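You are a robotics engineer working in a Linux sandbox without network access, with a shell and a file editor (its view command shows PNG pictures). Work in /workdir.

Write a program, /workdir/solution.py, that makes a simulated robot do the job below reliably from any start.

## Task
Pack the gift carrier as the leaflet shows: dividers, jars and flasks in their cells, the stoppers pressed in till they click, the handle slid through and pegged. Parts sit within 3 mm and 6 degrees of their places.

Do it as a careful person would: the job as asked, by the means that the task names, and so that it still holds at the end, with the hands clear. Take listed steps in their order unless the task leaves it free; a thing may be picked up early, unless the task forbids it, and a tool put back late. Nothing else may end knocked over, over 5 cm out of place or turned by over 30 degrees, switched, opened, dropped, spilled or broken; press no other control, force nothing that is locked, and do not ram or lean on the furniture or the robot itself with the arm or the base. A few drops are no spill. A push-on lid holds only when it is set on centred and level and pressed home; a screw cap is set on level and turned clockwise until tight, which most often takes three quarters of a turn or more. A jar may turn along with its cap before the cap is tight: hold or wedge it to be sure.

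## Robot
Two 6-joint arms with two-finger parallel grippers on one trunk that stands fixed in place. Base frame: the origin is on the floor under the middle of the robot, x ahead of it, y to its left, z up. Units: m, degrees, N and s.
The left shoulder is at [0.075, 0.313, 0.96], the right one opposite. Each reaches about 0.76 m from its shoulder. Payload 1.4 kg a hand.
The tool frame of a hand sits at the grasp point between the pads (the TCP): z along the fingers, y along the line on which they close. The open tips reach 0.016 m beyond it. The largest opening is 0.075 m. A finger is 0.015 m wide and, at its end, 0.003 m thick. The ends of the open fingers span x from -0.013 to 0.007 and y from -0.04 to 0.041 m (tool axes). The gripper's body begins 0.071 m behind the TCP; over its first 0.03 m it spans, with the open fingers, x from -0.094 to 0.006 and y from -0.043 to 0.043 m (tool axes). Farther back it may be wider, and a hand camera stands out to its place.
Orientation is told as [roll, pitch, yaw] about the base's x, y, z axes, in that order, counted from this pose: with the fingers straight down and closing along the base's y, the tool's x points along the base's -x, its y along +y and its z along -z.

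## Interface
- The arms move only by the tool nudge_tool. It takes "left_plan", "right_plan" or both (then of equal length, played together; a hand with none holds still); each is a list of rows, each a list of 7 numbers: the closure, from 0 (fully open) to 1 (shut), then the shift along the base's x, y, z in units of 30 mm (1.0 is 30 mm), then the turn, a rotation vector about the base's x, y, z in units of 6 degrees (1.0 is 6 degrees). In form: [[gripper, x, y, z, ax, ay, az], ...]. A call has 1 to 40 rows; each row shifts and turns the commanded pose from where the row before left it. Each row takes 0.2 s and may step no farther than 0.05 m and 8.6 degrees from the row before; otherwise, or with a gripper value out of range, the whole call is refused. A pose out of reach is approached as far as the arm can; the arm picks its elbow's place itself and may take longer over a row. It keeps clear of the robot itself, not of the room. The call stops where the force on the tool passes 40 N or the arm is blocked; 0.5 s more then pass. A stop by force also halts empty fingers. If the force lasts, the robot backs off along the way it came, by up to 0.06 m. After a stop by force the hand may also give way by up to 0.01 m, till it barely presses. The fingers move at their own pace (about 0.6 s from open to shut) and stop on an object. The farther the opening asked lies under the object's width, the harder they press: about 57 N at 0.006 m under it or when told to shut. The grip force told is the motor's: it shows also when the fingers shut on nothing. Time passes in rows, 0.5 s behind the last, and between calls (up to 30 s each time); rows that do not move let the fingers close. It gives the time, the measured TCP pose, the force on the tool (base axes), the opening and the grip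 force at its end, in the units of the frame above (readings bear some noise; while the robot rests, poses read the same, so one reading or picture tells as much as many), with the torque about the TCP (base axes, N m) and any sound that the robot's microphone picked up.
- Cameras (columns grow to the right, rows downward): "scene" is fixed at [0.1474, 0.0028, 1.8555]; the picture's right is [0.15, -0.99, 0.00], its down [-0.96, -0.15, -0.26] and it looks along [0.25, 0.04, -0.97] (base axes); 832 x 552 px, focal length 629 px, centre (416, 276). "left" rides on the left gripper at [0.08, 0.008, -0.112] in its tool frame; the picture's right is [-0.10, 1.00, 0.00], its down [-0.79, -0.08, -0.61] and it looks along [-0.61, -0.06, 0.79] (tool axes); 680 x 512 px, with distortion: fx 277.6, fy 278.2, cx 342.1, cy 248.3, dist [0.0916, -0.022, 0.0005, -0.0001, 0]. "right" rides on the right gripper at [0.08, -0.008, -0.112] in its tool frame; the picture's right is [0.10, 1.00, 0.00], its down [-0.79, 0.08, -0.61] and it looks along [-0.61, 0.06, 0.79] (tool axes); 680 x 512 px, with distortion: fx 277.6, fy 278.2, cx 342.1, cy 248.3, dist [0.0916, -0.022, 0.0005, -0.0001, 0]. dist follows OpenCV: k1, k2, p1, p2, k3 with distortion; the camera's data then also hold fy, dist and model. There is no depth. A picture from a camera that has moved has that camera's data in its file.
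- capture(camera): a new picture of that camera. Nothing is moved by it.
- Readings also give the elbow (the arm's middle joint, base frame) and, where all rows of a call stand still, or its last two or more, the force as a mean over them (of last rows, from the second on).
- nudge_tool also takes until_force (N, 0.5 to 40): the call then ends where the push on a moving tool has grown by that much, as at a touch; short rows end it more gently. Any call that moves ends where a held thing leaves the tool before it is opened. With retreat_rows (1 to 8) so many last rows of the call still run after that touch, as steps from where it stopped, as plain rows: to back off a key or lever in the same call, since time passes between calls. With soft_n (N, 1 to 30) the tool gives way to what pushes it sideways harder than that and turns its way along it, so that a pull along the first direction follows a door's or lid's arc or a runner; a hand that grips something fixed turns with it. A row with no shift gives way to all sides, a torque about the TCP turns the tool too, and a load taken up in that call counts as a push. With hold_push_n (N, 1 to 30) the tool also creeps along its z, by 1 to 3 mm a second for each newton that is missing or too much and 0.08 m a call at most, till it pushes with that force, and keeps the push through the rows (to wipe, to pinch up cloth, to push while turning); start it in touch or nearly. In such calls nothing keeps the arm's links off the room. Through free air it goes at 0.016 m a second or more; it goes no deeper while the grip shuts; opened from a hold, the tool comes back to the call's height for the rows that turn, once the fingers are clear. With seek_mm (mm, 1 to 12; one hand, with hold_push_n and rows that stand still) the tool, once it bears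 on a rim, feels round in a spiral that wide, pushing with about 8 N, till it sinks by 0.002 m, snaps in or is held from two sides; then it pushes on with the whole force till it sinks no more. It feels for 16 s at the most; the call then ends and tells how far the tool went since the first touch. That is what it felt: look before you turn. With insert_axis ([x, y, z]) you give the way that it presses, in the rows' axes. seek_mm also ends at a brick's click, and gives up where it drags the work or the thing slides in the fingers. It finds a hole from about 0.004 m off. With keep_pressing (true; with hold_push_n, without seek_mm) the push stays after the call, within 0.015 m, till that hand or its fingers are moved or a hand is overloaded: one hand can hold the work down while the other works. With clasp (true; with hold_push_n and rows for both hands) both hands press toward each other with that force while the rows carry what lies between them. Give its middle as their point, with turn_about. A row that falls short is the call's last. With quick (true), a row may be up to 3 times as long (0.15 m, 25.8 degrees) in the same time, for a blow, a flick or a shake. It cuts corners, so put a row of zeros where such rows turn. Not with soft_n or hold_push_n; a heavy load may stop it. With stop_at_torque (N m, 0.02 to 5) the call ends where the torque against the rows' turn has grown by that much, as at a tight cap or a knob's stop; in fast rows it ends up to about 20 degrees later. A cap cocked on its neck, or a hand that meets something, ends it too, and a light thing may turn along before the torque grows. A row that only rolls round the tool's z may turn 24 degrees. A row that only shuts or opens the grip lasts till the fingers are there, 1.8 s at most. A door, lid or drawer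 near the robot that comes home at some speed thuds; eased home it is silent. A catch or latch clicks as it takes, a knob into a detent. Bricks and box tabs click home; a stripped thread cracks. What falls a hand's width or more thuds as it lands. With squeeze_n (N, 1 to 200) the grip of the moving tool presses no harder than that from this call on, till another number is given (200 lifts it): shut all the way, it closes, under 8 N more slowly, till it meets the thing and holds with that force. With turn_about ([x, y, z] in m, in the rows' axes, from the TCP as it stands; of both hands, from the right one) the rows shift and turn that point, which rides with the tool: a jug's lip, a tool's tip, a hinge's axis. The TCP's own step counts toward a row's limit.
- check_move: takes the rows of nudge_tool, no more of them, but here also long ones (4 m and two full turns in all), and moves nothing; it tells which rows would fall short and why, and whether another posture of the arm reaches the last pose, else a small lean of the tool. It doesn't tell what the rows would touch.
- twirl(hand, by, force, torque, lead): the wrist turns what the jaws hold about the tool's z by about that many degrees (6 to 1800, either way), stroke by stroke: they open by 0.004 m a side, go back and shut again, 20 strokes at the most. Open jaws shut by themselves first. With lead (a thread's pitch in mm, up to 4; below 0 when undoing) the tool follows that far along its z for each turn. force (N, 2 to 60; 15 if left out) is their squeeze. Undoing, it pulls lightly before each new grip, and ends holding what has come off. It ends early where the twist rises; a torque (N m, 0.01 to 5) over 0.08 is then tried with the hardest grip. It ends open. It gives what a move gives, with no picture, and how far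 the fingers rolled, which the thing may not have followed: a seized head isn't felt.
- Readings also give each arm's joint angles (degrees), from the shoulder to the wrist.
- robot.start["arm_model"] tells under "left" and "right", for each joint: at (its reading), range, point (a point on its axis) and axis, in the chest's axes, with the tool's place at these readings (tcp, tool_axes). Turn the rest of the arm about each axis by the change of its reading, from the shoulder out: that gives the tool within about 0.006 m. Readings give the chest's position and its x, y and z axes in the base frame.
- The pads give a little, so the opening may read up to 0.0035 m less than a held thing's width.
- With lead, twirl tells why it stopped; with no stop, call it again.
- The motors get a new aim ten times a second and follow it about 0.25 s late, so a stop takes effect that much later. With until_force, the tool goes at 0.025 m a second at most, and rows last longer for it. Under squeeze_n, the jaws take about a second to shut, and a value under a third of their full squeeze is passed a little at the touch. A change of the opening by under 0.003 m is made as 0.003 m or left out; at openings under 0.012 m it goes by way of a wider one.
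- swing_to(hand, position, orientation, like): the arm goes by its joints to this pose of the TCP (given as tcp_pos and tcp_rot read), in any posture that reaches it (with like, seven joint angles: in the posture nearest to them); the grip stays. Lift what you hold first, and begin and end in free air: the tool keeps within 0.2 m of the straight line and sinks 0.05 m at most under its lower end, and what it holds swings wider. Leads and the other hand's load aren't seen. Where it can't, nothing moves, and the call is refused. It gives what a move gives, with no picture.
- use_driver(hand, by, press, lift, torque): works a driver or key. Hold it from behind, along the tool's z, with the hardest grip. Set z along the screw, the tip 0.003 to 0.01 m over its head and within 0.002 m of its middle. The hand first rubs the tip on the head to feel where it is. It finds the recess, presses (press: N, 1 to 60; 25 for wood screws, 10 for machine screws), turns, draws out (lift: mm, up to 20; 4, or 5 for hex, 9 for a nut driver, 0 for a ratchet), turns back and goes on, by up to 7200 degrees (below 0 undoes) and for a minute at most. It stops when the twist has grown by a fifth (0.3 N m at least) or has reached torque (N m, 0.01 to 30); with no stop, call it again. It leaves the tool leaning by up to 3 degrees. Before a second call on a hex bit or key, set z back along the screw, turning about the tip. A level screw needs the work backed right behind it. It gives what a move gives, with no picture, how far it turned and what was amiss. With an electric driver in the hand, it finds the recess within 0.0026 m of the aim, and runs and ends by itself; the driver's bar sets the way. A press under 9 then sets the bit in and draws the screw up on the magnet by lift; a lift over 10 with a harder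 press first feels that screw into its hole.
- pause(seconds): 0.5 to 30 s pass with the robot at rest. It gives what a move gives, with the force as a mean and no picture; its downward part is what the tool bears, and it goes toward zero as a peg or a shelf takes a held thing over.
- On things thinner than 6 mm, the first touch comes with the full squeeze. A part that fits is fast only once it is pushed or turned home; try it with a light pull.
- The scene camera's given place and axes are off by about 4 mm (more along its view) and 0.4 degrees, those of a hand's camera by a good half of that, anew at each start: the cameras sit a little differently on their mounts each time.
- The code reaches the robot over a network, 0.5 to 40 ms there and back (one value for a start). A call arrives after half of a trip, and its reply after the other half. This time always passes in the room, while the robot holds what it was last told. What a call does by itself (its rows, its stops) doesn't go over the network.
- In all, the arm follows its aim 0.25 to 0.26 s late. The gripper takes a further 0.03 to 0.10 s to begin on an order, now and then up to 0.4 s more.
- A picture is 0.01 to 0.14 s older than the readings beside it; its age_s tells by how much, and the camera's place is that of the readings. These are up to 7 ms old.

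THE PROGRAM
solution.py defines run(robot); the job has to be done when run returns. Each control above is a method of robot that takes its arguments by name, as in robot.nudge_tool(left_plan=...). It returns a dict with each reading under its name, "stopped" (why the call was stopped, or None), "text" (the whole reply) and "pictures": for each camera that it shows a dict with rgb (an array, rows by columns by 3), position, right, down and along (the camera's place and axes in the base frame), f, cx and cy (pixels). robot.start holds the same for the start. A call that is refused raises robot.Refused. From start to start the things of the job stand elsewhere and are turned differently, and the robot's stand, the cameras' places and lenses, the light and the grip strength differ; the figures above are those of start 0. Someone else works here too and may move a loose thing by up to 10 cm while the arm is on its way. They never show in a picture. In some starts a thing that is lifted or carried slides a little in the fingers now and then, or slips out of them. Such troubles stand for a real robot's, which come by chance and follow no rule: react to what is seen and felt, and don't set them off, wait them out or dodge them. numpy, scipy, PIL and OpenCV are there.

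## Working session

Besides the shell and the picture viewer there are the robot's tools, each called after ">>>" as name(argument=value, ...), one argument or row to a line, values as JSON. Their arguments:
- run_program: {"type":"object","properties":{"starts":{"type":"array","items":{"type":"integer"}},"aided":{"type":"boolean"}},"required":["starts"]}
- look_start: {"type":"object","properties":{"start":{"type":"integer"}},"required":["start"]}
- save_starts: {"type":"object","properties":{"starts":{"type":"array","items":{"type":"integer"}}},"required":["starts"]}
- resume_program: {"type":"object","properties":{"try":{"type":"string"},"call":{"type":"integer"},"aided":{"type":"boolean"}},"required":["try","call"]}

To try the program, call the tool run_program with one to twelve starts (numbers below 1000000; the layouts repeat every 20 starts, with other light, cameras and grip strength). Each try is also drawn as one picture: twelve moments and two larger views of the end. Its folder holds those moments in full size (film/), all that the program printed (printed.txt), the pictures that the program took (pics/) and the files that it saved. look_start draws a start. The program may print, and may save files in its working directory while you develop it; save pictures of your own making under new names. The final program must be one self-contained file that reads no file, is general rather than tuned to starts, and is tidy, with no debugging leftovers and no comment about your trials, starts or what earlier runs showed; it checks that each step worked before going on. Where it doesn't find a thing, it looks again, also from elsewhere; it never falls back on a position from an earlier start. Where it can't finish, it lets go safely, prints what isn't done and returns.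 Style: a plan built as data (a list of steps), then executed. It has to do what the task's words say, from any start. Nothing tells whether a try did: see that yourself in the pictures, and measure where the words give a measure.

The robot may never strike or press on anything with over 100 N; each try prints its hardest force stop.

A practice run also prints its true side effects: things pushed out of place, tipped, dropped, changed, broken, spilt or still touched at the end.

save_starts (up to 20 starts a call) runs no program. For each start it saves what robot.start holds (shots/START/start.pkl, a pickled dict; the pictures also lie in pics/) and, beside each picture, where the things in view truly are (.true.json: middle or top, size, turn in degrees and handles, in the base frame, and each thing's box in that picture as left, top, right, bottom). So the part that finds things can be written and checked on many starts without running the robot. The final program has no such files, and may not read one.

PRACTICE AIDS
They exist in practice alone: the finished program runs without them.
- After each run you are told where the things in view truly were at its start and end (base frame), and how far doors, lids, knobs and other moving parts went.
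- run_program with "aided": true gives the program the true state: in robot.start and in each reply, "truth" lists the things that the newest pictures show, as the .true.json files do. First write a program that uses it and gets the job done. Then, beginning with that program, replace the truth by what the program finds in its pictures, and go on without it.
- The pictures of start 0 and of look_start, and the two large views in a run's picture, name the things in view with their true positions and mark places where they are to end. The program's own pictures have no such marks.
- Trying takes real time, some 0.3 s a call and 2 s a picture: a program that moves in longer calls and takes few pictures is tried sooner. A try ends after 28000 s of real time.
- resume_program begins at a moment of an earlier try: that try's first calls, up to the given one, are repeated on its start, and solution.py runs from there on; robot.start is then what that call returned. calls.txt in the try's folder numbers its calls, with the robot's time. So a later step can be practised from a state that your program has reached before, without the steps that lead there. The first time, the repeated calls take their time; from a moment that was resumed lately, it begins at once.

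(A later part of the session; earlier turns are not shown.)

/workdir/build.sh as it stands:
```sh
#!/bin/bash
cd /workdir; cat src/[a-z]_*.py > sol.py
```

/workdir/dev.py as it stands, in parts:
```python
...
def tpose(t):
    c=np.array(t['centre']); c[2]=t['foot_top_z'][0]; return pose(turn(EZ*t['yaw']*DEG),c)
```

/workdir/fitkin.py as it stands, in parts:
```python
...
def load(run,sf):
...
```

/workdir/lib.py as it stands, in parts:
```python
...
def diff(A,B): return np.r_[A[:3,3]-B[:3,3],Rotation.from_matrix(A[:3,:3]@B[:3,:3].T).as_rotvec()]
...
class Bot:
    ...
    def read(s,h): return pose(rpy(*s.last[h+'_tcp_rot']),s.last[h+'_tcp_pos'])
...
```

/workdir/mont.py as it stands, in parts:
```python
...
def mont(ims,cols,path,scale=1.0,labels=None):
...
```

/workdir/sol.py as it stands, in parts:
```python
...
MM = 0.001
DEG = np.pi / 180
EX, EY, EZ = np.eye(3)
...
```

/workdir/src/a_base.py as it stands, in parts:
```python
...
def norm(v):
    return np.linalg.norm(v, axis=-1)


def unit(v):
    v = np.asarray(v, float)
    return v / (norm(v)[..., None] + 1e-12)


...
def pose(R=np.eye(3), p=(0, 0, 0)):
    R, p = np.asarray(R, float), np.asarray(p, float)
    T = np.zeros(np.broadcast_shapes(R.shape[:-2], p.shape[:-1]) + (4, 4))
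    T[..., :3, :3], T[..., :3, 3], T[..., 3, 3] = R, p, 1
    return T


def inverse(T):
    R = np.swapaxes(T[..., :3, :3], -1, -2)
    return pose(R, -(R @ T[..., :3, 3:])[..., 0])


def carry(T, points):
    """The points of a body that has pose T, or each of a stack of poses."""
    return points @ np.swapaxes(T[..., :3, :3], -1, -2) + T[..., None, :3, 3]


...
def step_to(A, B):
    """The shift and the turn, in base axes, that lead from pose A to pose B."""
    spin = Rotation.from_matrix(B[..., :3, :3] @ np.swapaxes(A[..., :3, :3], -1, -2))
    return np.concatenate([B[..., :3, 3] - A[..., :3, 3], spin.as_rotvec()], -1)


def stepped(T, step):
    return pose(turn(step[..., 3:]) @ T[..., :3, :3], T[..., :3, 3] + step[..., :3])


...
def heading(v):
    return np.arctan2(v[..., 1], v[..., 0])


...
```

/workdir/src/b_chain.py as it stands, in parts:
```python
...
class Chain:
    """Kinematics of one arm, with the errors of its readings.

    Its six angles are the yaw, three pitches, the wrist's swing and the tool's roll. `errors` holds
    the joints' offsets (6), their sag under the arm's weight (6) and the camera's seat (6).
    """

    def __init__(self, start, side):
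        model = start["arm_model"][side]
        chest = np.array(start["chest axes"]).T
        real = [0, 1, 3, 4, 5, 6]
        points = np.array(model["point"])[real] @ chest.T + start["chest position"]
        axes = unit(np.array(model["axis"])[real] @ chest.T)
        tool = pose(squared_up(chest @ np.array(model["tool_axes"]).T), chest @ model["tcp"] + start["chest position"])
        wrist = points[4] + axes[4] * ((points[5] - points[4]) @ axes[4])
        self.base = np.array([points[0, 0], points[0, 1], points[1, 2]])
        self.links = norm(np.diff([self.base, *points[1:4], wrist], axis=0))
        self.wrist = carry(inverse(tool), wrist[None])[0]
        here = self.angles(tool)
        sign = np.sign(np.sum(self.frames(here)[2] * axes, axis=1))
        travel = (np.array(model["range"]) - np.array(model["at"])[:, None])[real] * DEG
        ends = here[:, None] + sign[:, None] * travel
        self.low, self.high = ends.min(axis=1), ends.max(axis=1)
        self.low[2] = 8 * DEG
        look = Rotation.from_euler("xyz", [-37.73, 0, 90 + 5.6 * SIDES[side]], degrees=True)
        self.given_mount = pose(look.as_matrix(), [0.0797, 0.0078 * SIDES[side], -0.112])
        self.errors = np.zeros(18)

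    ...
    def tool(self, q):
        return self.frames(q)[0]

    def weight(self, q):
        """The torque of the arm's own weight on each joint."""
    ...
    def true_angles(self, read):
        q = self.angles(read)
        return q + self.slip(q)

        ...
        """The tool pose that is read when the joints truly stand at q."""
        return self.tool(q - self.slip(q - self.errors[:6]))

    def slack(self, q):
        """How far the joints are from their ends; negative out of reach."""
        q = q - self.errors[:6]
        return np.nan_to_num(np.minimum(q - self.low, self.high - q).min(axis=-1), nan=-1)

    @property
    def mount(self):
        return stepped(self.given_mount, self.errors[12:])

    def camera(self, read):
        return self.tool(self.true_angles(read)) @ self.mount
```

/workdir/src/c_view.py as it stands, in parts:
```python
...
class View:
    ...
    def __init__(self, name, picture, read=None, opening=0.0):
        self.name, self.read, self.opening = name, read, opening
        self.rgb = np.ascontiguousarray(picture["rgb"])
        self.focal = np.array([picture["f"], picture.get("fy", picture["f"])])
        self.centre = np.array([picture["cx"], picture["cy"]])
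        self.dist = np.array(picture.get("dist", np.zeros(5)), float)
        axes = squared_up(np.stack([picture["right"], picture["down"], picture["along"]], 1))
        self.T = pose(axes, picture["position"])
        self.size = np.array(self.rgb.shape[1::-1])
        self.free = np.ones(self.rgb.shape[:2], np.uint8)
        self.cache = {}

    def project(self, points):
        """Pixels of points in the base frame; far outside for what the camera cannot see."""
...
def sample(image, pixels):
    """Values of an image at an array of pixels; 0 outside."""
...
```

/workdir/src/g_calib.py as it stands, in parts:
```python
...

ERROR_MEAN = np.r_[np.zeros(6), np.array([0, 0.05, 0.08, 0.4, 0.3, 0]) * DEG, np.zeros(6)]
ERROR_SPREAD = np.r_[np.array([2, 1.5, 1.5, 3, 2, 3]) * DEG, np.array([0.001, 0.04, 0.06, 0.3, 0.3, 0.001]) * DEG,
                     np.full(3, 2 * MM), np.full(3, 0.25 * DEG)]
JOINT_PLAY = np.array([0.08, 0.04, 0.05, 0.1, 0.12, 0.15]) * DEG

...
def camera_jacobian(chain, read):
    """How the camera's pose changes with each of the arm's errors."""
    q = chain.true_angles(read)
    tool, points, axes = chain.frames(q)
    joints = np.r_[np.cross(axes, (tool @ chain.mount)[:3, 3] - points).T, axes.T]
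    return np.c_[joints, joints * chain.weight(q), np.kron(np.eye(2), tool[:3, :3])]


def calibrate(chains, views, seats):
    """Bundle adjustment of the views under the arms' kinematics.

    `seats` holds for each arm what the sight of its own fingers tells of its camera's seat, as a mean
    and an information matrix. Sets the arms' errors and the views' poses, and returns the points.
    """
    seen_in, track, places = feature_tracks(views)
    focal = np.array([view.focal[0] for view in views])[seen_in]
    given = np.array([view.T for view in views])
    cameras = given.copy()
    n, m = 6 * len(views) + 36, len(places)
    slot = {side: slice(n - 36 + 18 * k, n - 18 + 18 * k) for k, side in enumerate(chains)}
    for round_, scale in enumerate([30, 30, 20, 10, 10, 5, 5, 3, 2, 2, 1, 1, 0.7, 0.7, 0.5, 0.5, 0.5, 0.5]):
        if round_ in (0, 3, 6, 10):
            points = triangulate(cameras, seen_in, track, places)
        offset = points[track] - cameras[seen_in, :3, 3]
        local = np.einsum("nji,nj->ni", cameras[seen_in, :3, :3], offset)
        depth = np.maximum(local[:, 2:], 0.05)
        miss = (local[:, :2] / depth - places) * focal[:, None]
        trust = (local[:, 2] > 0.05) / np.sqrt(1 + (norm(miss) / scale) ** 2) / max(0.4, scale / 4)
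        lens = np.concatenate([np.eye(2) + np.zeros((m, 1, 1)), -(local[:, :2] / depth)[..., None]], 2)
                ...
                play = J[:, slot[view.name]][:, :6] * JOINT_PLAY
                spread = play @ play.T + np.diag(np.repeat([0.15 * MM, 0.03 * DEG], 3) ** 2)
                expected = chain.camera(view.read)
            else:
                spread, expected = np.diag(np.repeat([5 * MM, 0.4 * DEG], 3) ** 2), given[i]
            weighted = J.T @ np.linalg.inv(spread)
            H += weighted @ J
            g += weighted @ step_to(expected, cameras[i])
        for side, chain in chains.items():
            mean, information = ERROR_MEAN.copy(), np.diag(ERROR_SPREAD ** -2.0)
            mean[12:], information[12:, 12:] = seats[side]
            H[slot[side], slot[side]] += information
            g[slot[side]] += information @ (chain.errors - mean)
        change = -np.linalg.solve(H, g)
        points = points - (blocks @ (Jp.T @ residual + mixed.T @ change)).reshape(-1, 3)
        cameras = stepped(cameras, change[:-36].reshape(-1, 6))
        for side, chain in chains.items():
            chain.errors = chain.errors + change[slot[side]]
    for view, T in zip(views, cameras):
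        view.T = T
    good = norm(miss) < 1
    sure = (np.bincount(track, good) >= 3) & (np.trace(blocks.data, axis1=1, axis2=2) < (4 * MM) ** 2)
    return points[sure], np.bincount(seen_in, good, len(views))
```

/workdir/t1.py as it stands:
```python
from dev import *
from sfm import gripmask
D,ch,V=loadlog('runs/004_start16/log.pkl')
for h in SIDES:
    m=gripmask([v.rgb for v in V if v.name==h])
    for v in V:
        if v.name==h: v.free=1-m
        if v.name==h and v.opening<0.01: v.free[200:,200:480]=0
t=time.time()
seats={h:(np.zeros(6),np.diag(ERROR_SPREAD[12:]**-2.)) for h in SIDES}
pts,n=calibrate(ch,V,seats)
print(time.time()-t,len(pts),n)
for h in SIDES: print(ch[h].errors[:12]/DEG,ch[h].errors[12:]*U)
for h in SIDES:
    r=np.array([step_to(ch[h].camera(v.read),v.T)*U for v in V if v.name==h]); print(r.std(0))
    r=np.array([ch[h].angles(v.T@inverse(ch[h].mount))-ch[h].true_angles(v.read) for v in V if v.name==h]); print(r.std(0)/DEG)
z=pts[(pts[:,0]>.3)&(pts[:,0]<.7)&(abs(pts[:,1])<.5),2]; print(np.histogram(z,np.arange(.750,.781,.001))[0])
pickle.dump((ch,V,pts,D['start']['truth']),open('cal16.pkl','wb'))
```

```bash
cd /workdir; python3 - <<'E'
import re
s=open('src/b_chain.py').read()
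s=s.replace('''the joints' offsets (6), their sag under the arm's weight (6) and the camera's seat (6).''','''the joints' offsets, their sag under the arm's weight, the camera's seat and the arm's stand, six
    numbers each.''').replace("np.zeros(18)","np.zeros(24)")
s=s[:s.index('    @property\n    def mount')]+'''    @property
    def mount(self):
        return stepped(self.given_mount, self.errors[12:18])

    @property
    def stand(self):
        return stepped(np.eye(4), self.errors[18:])

    def solve(self, T):
        """True joint angles for a true tool pose."""
        return self.angles(inverse(self.stand) @ T)

    def place(self, q):
        """The true tool pose at true joint angles."""
        return self.stand @ self.tool(q)

    def camera(self, read):
        return self.place(self.true_angles(read)) @ self.mount


'''
open('src/b_chain.py','w').write(s)
s=open('src/g_calib.py').read()
s=s.replace('''ERROR_MEAN = np.r_[np.zeros(6), np.array([0, 0.05, 0.08, 0.4, 0.3, 0]) * DEG, np.zeros(6)]
ERROR_SPREAD = np.r_[np.array([2, 1.5, 1.5, 3, 2, 3]) * DEG, np.array([0.001, 0.04, 0.06, 0.3, 0.3, 0.001]) * DEG,
                     np.full(3, 2 * MM), np.full(3, 0.25 * DEG)]
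''','''ERROR_MEAN = np.r_[np.zeros(6), np.array([0, 0.04, 0.04, 0.6, 1.4, 0]) * DEG, np.zeros(12)]
ERROR_SPREAD = np.r_[np.array([2, 1.5, 1.5, 3, 2, 3]) * DEG, np.array([0.001, 0.02, 0.04, 0.2, 0.3, 0.001]) * DEG,
                     np.repeat([2 * MM, 0.25 * DEG, 1 * MM, 0.03 * DEG], 3)]
TRUNK_SPREAD = np.repeat([40 * MM, 2 * DEG], 3)
''')
s=s.replace('''    joints = np.r_[np.cross(axes, (tool @ chain.mount)[:3, 3] - points).T, axes.T]
    return np.c_[joints, joints * chain.weight(q), np.kron(np.eye(2), tool[:3, :3])]
''','''    lens = (tool @ chain.mount)[:3, 3]
    joints = np.r_[np.cross(axes, lens - points).T, axes.T]
    stand = np.eye(6)
    stand[:3, 3:] = np.cross(np.eye(3), chain.stand[:3, :3] @ lens).T
    own = np.c_[joints, joints * chain.weight(q), np.kron(np.eye(2), tool[:3, :3])]
    return np.c_[np.kron(np.eye(2), chain.stand[:3, :3]) @ own, stand]
''')
s=s.replace('''    n, m = 6 * len(views) + 36, len(places)
    slot = {side: slice(n - 36 + 18 * k, n - 18 + 18 * k) for k, side in enumerate(chains)}
''','''    n, m = 6 * len(views) + 48, len(places)
    slot = {side: slice(n - 48 + 24 * k, n - 24 + 24 * k) for k, side in enumerate(chains)}
    mean = np.tile(ERROR_MEAN, 2)
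    prior = np.diag(np.tile(ERROR_SPREAD, 2) ** 2) + np.kron(np.ones((2, 2)), np.diag(np.r_[np.zeros(18), TRUNK_SPREAD ** 2]))
    for k, side in enumerate(chains):
        seat = slice(24 * k + 12, 24 * k + 18)
        mean[seat], prior[seat, seat] = seats[side]
    information = np.linalg.inv(prior)
''')
s=s[:s.index("        for side, chain in chains.items():\n            mean, inf")]+'''        H[-48:, -48:] += information
        g[-48:] += information @ (np.concatenate([chain.errors for chain in chains.values()]) - mean)
'''+s[s.index("        change = -np.linalg.solve"):]
s=s.replace("change[:-36]","change[:-48]").replace("as a mean\n    and an information matrix","as a mean\n    and a covariance")
open('src/g_calib.py','w').write(s)
E
cat > src/d_shape.py <<'E'
# ---------------------------------------------------------------- shapes

class Solids:
    """Boxes and upright cylinders, each with a pose and half sizes, for questions of room and sight."""

    def __init__(self, poses=(), halves=(), round_=()):
        self.poses = np.reshape(poses, (-1, 4, 4))
        self.halves = np.reshape(halves, (-1, 3))
        self.round = np.array(round_, bool)

    def __add__(self, other):
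        return Solids(np.r_[self.poses, other.poses], np.r_[self.halves, other.halves], np.r_[self.round, other.round])

    def at(self, T):
        return Solids(T @ self.poses, self.halves, self.round)

    def distance(self, points):
        """From each point to the nearest solid; negative inside."""
        flat = points.reshape(-1, 3).astype(np.float32)
        least = np.full(len(flat), 1.0, np.float32)
        for T, half, is_round in zip(self.poses.astype(np.float32), self.halves.astype(np.float32), self.round):
            local = T[:3, :3].T @ (flat - T[:3, 3]).T
            if is_round:
                out = np.array([np.hypot(local[0], local[1]) - half[0], np.abs(local[2]) - half[2]])
            else:
                out = np.abs(local) - half[:, None]
            gap = np.sqrt(np.sum(np.maximum(out, 0) ** 2, axis=0)) + np.minimum(out.max(axis=0), 0)
            np.minimum(least, gap, out=least)
        return least.reshape(points.shape[:-1])

    def hides(self, points, eye, inset=0.6 * MM):
        """Whether a solid stands between the eye and each point."""
        start = carry(inverse(self.poses), points)
        way = carry(inverse(self.poses), eye[None]) - start + 1e-12
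        half = (self.halves - inset)[:, None]
        low, high = (-half - start) / way, (half - start) / way
        enter, leave = np.minimum(low, high), np.maximum(low, high)
        a = np.sum(way[..., :2] ** 2, -1)
        b = np.sum(way[..., :2] * start[..., :2], -1)
        root = np.sqrt(np.maximum(b * b - a * (np.sum(start[..., :2] ** 2, -1) - half[..., 0] ** 2), 0))
        enter[self.round, :, :2] = ((-b - root) / a)[self.round, :, None]
        leave[self.round, :, :2] = ((-b + root) / a)[self.round, :, None]
        return (np.maximum(enter.max(axis=-1), 0) < np.minimum(leave.min(axis=-1), 1)).any(axis=0)


def box(x, y, z):
    """A box from its spans in millimetres."""
    spans = np.sort(np.array([x, y, z], float), axis=1) * MM
    return Solids([pose(p=spans.mean(axis=1))], [np.diff(spans)[:, 0] / 2], [False])


def drum(radius, low, high):
    return Solids([pose(p=[0, 0, (low + high) / 2 * MM])], np.array([radius, radius, (high - low) / 2]) * MM, [True])


def prism(corners, axis, span, hollow=False, sides=True):
    """The edges of a polygon swept along an axis, in millimetres: both ends and the normals of both faces."""
    corners = np.array(corners, float)
    flat = np.insert(corners, axis, 0, axis=1)
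    along = np.eye(3)[axis]
    ahead = np.roll(flat, -1, axis=0)
    way = np.sign(np.cross(flat, ahead).sum(axis=0) @ along) * (-1 if hollow else 1)
    out = unit(np.cross(ahead - flat, along)) * way
    low, high = sorted(span)
    edges = [np.stack([flat + along * at, ahead + along * at, out, along * face + 0 * out], 1) for at, face in ((low, -1), (high, 1))]
    if sides:
        edges.append(np.stack([flat + along * low, flat + along * high, out, np.roll(out, 1, axis=0)], 1))
    return np.concatenate(edges)


def oblong(a, b):
    return [(a[0], b[0]), (a[1], b[0]), (a[1], b[1]), (a[0], b[1])]


def mirrored(half):
    """A polygon from its half at positive first coordinates."""
    return list(half) + [(-a, b) for a, b in reversed(half)]


def circle(radius, count, centre=(0, 0)):
    angles = np.arange(count) * 2 * np.pi / count
    return np.c_[np.cos(angles), np.sin(angles)] * radius + centre


class Shape:
    """A rigid thing: its solids, its sharp edges and the flanks of what is round about its z axis.

    `rims` are (radius, height, face) with face 1 for a rim seen from above and -1 from below; `flanks` are
    pairs of (radius, height). All are given in millimetres.
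    """

    def __init__(self, solids, edges=(), rims=(), flanks=(), spacing=3.0):
        self.solids = sum(solids, Solids())
        rows = []
        for a, b, *normals in np.concatenate(edges) if len(edges) else ():
            count = max(1, round(norm(b - a) / spacing))
            rows += [[(a + (b - a) * (k + 0.5) / count) * MM, unit(b - a), *normals] for k in range(count)]
        for radius, height, face in rims:
            for x, y in circle(1, max(10, round(6.3 * radius / spacing))):
                rows.append([np.array([x * radius, y * radius, height]) * MM, (-y, x, 0), (x, y, 0), EZ * face])
        self.marks = np.array(rows, float).reshape(-1, 4, 3)
        rows = []
        for a, b in np.array(flanks, float).reshape(-1, 2, 2):
            count = max(1, round(norm(b - a) / spacing))
            rows += [[*(a + (b - a) * (k + 0.5) / count) * MM, *unit(b - a)] for k in range(count)]
        self.flanks = np.array(rows).reshape(-1, 4)

    def outline(self, eye):
        """Points and tangents of the edges, and which face an eye, or each of a stack of eyes, in the own frame."""
        eye = eye[..., None, :]
        sight = eye - self.marks[:, 0]
        facing = np.maximum(np.sum(sight * self.marks[:, 2], -1), np.sum(sight * self.marks[:, 3], -1)) > 0
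        points, tangents, seen = [self.marks[:, 0] + 0 * eye], [self.marks[:, 1] + 0 * eye], [facing]
        radius, height, outward, upward = self.flanks.T
        cosine = (radius + outward / upward * (eye[..., 2] - height)) / (norm(eye[..., :2]) + 1e-9)
        for way in (-1, 1):
            angle = heading(eye) + way * np.arccos(np.clip(cosine, -1, 1))
            radial = np.stack([np.cos(angle), np.sin(angle), 0 * angle], -1)
            points.append(radial * radius[:, None] + height[:, None] * EZ)
            tangents.append(radial * outward[:, None] + upward[:, None] * EZ)
            seen.append(np.abs(cosine) < 0.95)
        return np.concatenate(points, -2), np.concatenate(tangents, -2), np.concatenate(seen, -1)


E
cat > src/f_fit.py <<'E'
# ---------------------------------------------------------------- matching outlines

def lab_image(view):
    if "lab" not in view.cache:
        smooth = cv2.GaussianBlur(view.rgb.astype(np.float32) / 255, (0, 0), 0.6)
        view.cache["lab"] = cv2.cvtColor(smooth, cv2.COLOR_RGB2Lab)
    return view.cache["lab"]


def in_sight(view, points, others):
    """Which points the view shows, with the robot and the solids `others` in the way."""
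    seen = sample(view.free, np.round(view.project(points))) > 0
    if seen.any():
        seen[seen] = ~(others + view.robot).hides(points[seen], view.T[:3, 3])
    return seen


def edge_peaks(view, pixels, normals, reach):
    """The five strongest edges across each outline point: their offsets in pixels and strengths from 0 to 1."""
    offsets = np.arange(-reach - 1.5, reach + 1.6, 0.5)
    line = pixels[:, None] + normals[:, None] * offsets[:, None]
    aside = (normals[:, ::-1] * [-1.3, 1.3])[:, None]
    profile = sum(sample(lab_image(view), line + k * aside) for k in (-1, 0, 1)) / 3
    slope = norm(profile[:, 2:] - profile[:, :-2])
    before, middle, after = slope[:, :-2], slope[:, 1:-1], slope[:, 2:]
    peak = (middle > before) & (middle >= after) & (sample(view.free, np.round(line[:, 2:-2])) > 0)
    where = offsets[2:-2] + 0.25 * (before - after) / np.minimum(before - 2 * middle + after, -1e-6) * peak
    strength = peak * middle ** 2 / (middle ** 2 + 2.5 ** 2)
    best = np.argsort(-strength, axis=1)[:, :5]
    return np.take_along_axis(where, best, 1), np.take_along_axis(strength, best, 1)


def outline_terms(shape, T, view, others, reach):
    """How each seen outline point moves across its edge with the pose, and the edges found near it."""
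    points, tangents, seen = shape.outline(carry(inverse(T), view.T[None, :3, 3])[0])
    points, tangents = carry(T, points[seen]), tangents[seen] @ T[:3, :3].T
    seen = in_sight(view, points, others + shape.solids.at(T))
    seen &= np.abs(np.sum(unit(points - view.T[:3, 3]) * tangents, -1)) < 0.97
    points, tangents = points[seen], tangents[seen]
    pixels = view.project(points)
    normals = unit(view.project(points + 1e-4 * tangents) - pixels)[:, ::-1] * [-1, 1]
    by_shift = np.stack([np.sum((view.project(points + 1e-5 * axis) - pixels) * normals, -1) for axis in np.eye(3)], 1) / 1e-5
    motion = np.c_[by_shift, np.cross(points - T[:3, 3], by_shift)]
    return motion, *edge_peaks(view, pixels, normals, reach)


class Match:
    """A pose, the share of its outline that lies on edges, the count of outline points and the pose's covariance."""

    def __init__(self, T, score=0.0, count=0, covariance=np.eye(6)):
        self.T, self.score, self.count, self.covariance = T, score, count, covariance


def freedom(shift, spin, R=np.eye(3)):
    """The ways in which a pose may be off: spreads in millimetres and degrees along and about the axes of R."""
    spreads = np.r_[np.broadcast_to(shift, 3) * MM, np.broadcast_to(spin, 3) * DEG]
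    return (np.kron(np.eye(2), R) * spreads)[:, spreads > 0]


def fit(shape, T, views, ways, others=Solids(), reaches=(8, 3), seeds=400):
    """The pose near T at which the shape's outline lies best on the edges in the views."""
    start, total = T, np.zeros(ways.shape[1])
    draw = np.random.default_rng(0)
    for round_, reach in enumerate(reaches):
        terms = [outline_terms(shape, T, view, others, reach) for view in views]
        motion, where, strength = (np.concatenate(part) for part in zip(*terms))
        if len(motion) < 8:
            return Match(start)
        motion = motion @ ways
        share = min(0.5, 100 / len(motion))

        def agreement(changes, blur):
            miss = where - (changes @ motion.T)[..., None]
            return miss, strength * np.exp(-0.5 * (miss / blur) ** 2)

        def merit(changes, blur):
            return 2 * share * agreement(changes, blur)[1].max(axis=-1).sum(axis=-1) - 0.5 * np.sum((total + changes) ** 2, -1)

        changes = np.zeros((1, len(total)))
        if reach > 3:
            grid = np.arange(-2 * reach, 2 * reach + 1) / 2
            table = (strength[:, None] * np.exp(-0.5 * ((where[:, None] - grid[:, None]) / 1.3) ** 2)).max(axis=-1)
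            table[:, [0, -1]] = table.mean()
            drawn = draw.normal(size=(seeds, len(total))) * draw.uniform(0.2, 1.3, (seeds, 1)) / (1 + 2 * round_)
            cells = np.clip(np.round(2 * (drawn @ motion.T + reach)), 0, len(grid) - 1).astype(int)
            changes = np.r_[changes, drawn[np.argsort(-table[np.arange(len(table)), cells].sum(axis=1))[:5]]]
        for blur in (2.0, 1.5, 1.2, 1.0, 1.0) if reach > 3 else (1.2, 1.0, 0.8, 0.8, 0.8):
            miss, weights = agreement(changes, blur)
            pull = np.sum(weights ** 2 * miss, -1) / (np.sum(weights ** 2, -1) + 1e-12)
            weighted = motion.T * (2 * share / blur ** 2 * weights.max(axis=-1))[:, None]
            H = weighted @ motion + np.eye(len(total))
            changes = changes + np.linalg.solve(H, weighted @ pull[..., None] - (total + changes)[..., None])[..., 0]
        best = np.argmax(merit(changes, blur))
        score = agreement(changes[best], 1.0)[1].max(axis=-1).mean()
        total = total + changes[best]
        T = stepped(start, ways @ total)
    return Match(T, score, len(motion), ways @ np.linalg.inv(H[best]) @ ways.T)


E
sed -i 's/        self.cache = {}/        self.robot = Solids()\n        self.cache = {}/' src/c_view.py
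./build.sh
cat >> dev.py <<'E'
def overlay(v,items,s=3,pad=15,others=Solids(),crop=True,flip=True,gamma=.8,box_=None):
    P=[]
    for sh,T in items:
        p,t,seen=sh.outline(carry(inverse(T),v.T[None,:3,3])[0]); p=carry(T,p[seen]); p=p[in_sight(v,p,others+sh.solids.at(T))]; P.append(v.project(p))
    A=np.concatenate(P)
    lo,hi=(np.maximum(A.min(0)-pad,0).astype(int),np.minimum(A.max(0)+pad,v.size).astype(int)) if len(A) and crop else (np.array([0,0]),v.size)
    if box_ is not None: s=min(box_/(hi-lo).max(),8)
    im=cv2.resize(v.rgb[lo[1]:hi[1],lo[0]:hi[0]],None,fx=s,fy=s,interpolation=cv2.INTER_CUBIC); im=(255*(im/255.)**gamma).astype(np.uint8)
    for k,p in enumerate(P):
        for u in ((p-lo+.5)*s-.5): cv2.circle(im,tuple((u*16).astype(int)),14,[(0,255,255),(255,255,255),(0,255,0),(255,0,255),(80,120,255)][k%5],-1,cv2.LINE_AA,4)
    return im[::-1,::-1] if flip and v.name!='scene' else im
def fitdims(make,d0,insts,V,free=None,iters=(5,3,2,2,2),vs=(.5,.12),verbose=True,others=None):
    """joint fit of dimensions, instance poses (list of [T,ways]) and small view corrections; make(d)-> shape or list of shapes per instance"""
    d=dict(d0); keys=free or list(d); insts=[[T,w] for T,w in insts]; VT=[v.T.copy() for v in V]
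    ofs=np.cumsum([len(keys)]+[w.shape[1] for _,w in insts]); n=ofs[-1]+6*len(V); tot=np.zeros(n)
    mk=lambda d:(lambda s:s if isinstance(s,list) else [s]*len(insts))(make(d))
    for reach in iters:
        S=mk(d); SS=[]
        for k in keys:
            e=dict(d); e[k]+=1e-4; SS.append(mk(e))
        Js=[];Wh=[];St=[]
        for vi,v in enumerate(V):
            for ii,(T,w) in enumerate(insts):
                eye=carry(inverse(T),v.T[None,:3,3])[0]; p,t,seen=S[ii].outline(eye); P=carry(T,p); t=t@T[:3,:3].T
                oth=sum([S[j].solids.at(insts[j][0]) for j in range(len(insts))],others or Solids())
                seen&=in_sight(v,P,oth)&(abs(np.sum(unit(P-v.T[:3,3])*t,-1))<.97)
                if seen.sum()<5: continue
                P=P[seen]; px=v.project(P); nr=unit(v.project(P+1e-4*t[seen])-px)[:,::-1]*[-1,1]
                B=np.stack([np.sum((v.project(P+1e-5*a)-px)*nr,-1) for a in np.eye(3)],1)/1e-5
                J=np.zeros((len(P),n))
                for k,s2 in enumerate(SS):
                    p2=s2[ii].outline(eye)[0]
                    if len(p2)==len(p): J[:,k]=np.sum((carry(T,p2)[seen]-P)*B,1)/1e-4*2
                J[:,ofs[ii]:ofs[ii+1]]=np.c_[B,np.cross(P-T[:3,3],B)]@w
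                J[:,ofs[-1]+6*vi:ofs[-1]+6*vi+6]=-np.c_[B*vs[0]*MM,np.cross(P-v.T[:3,3],B)*vs[1]*DEG]
                a,b=edge_peaks(v,px,nr,reach); Js.append(J.astype(np.float32));Wh.append(a);St.append(b)
        J=np.concatenate(Js);Wh=np.concatenate(Wh);St=np.concatenate(St); x=np.zeros(n)
        for blur in np.linspace(reach/2,max(.7,reach/4),5):
            miss=Wh-(J@x)[:,None]; w=St*np.exp(-.5*(miss/blur)**2); pull=(w**2*miss).sum(1)/((w**2).sum(1)+1e-12); Wt=J.T*(w.max(1)*.5/blur**2)
            H=Wt@J+np.eye(n); x+=np.linalg.solve(H,Wt@pull-tot-x)
        tot+=x
        for k,key in enumerate(keys): d[key]+=2*x[k]
        for ii in range(len(insts)): insts[ii][0]=stepped(insts[ii][0],insts[ii][1]@x[ofs[ii]:ofs[ii+1]])
        for vi,v in enumerate(V): v.T=stepped(v.T,x[ofs[-1]+6*vi:][:6]*np.repeat([vs[0]*MM,vs[1]*DEG],3))
    sd=np.sqrt(np.diag(np.linalg.inv(H)))
    if verbose: print('score %.2f n %d'%(w.max(1).mean(),len(w)),' '.join('%s=%.2f(%.2f)'%(k,d[k],2*sd[i]) for i,k in enumerate(keys)))
    return d,[i[0] for i in insts]
E
sed -i 's/seats={h:(np.zeros(6),np.diag(ERROR_SPREAD\[12:\]\*\*-2.))/seats={h:(np.zeros(6),np.diag(ERROR_SPREAD[12:18]**2.))/; s/ch\[h\].errors\[12:\]\*U/ch[h].errors[12:18]*U,ch[h].errors[18:]*U/; s/ch\[h\].angles(v.T/ch[h].solve(v.T/' t1.py
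sed -i 's/^t=time.time()/for v in V: v.free[[0,1,-1,-2]]=0; v.free[:,[0,1,-1,-2]]=0\nt=time.time()/' t1.py
python3 t1.py
cat > t4.py <<'E'
from dev import *
ch,V,pts,TT=pickle.load(open('cal16.pkl','rb'))
def carrier(d):
    L,W,t,h,pw,H,ww,w0,w1,t2=[d[k] for k in 'L W t h pw H ww w0 w1 t2'.split()]
    edges=[];sol=[box((-L,L),(-W,W),(0,8))]
    for s in(1,-1):
        edges+=[prism(oblong((-L,L),(0,h)),1,(s*W,s*(W-t))),prism(mirrored([(W-t,0),(W-t,h),(pw,h),(pw,H)]),0,(s*L,s*(L-t2))),prism(oblong((-ww,ww),(w0,w1)),0,(s*L,s*(L-t2)),True)]
        x=(s*L,s*(L-t2))
        sol+=[box((-L,L),(s*W,s*(W-t)),(0,h)),box(x,(-W,W),(0,h)),box(x,(-pw,pw),(0,w0)),box(x,(-pw,pw),(w1,H)),box(x,(ww,pw),(0,H)),box(x,(-ww,-pw),(0,H))]
    return Shape(sol,edges,spacing=4)
d=dict(L=104,W=71.5,t=8,h=45,pw=21,H=172,ww=8,w0=140,w1=160,t2=8)
vs=[V[i] for i in(1,2,3,4,5,6,7,8,9,28,29,30,31,32,33,35,36,46,48,55,57)]
m=fit(carrier(d),tpose(TT[0]),vs,freedom(3,.7),reaches=(12,8,3)); print(m.score,step_to(tpose(TT[0]),m.T)*U)
d,(T,)=fitdims(carrier,d,[(m.T,freedom(3,.7))],vs); print(step_to(tpose(TT[0]),T)*U)
mont([overlay(V[i],[(carrier(d),T)],box_=900) for i in(4,35,8,30)],2,'v/a.png')
G=tpose(TT[0])@inverse(T)
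for v in V: v.T=G@v.T
pickle.dump((ch,V,carry(G,pts),TT),open('cal16b.pkl','wb'))
E
python3 t4.py
```

```text
19.715607404708862 909 [123. 226. 166. 194.  32. 198. 250. 199. 170. 201.  19.  36.  19.  22.   0.  12.  50.   1.   1.   2.  67.  64.  33.   3.  56.   0.  39.   0. 152.  79.  92. 142. 139.  70. 202. 152. 207. 117.  89.
   7. 104.   0. 117.   6.   0.  21.  75.  69. 117.  74.  30.  25.   6.  17. 446. 185. 446. 121. 420. 242. 432. 208. 422.  79. 424.  80. 419. 213. 407. 178. 107.]
[ 1.76  0.37  0.04  0.97 -0.78  2.39  0.    0.03  0.04  0.46  1.32 -0.  ] [ 1.98  0.85 -1.57  0.04 -0.17 -0.01] [ 5.19  2.95 -9.95 -0.04 -0.64 -1.93]
[ 1.4   0.11  0.17 -3.31  0.96 -2.74  0.    0.04  0.04  0.48  1.23  0.  ] [-2.36 -0.23  4.59 -0.26 -0.21 -0.01] [ 4.95  3.45 -8.25 -0.06 -0.61 -1.93]
[0.21 0.36 0.16 0.05 0.04 0.12]
[0.07 0.02 0.02 0.04 0.05 0.07]
[0.23 0.34 0.1  0.05 0.04 0.09]
[0.05 0.02 0.02 0.03 0.06 0.05]
[ 0  0  0  3  3  6  6  4  6  5 12  6  3  1  5  5 11  5 11  6  5  6  2  4  3  5  1  2  3  4  2]
0.6589726878633521 [-2.33 -0.6  -5.53  0.05  0.28  0.03]
score 0.74 n 9590 L=104.90(0.09) W=72.36(0.06) t=7.91(0.04) h=48.55(0.11) pw=21.00(2.00) H=172.69(0.20) ww=7.27(0.08) w0=140.50(0.20) w1=159.99(0.21) t2=7.73(0.03)
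[ -0.51  -1.08 -11.86  -0.02   0.32  -0.03]
```

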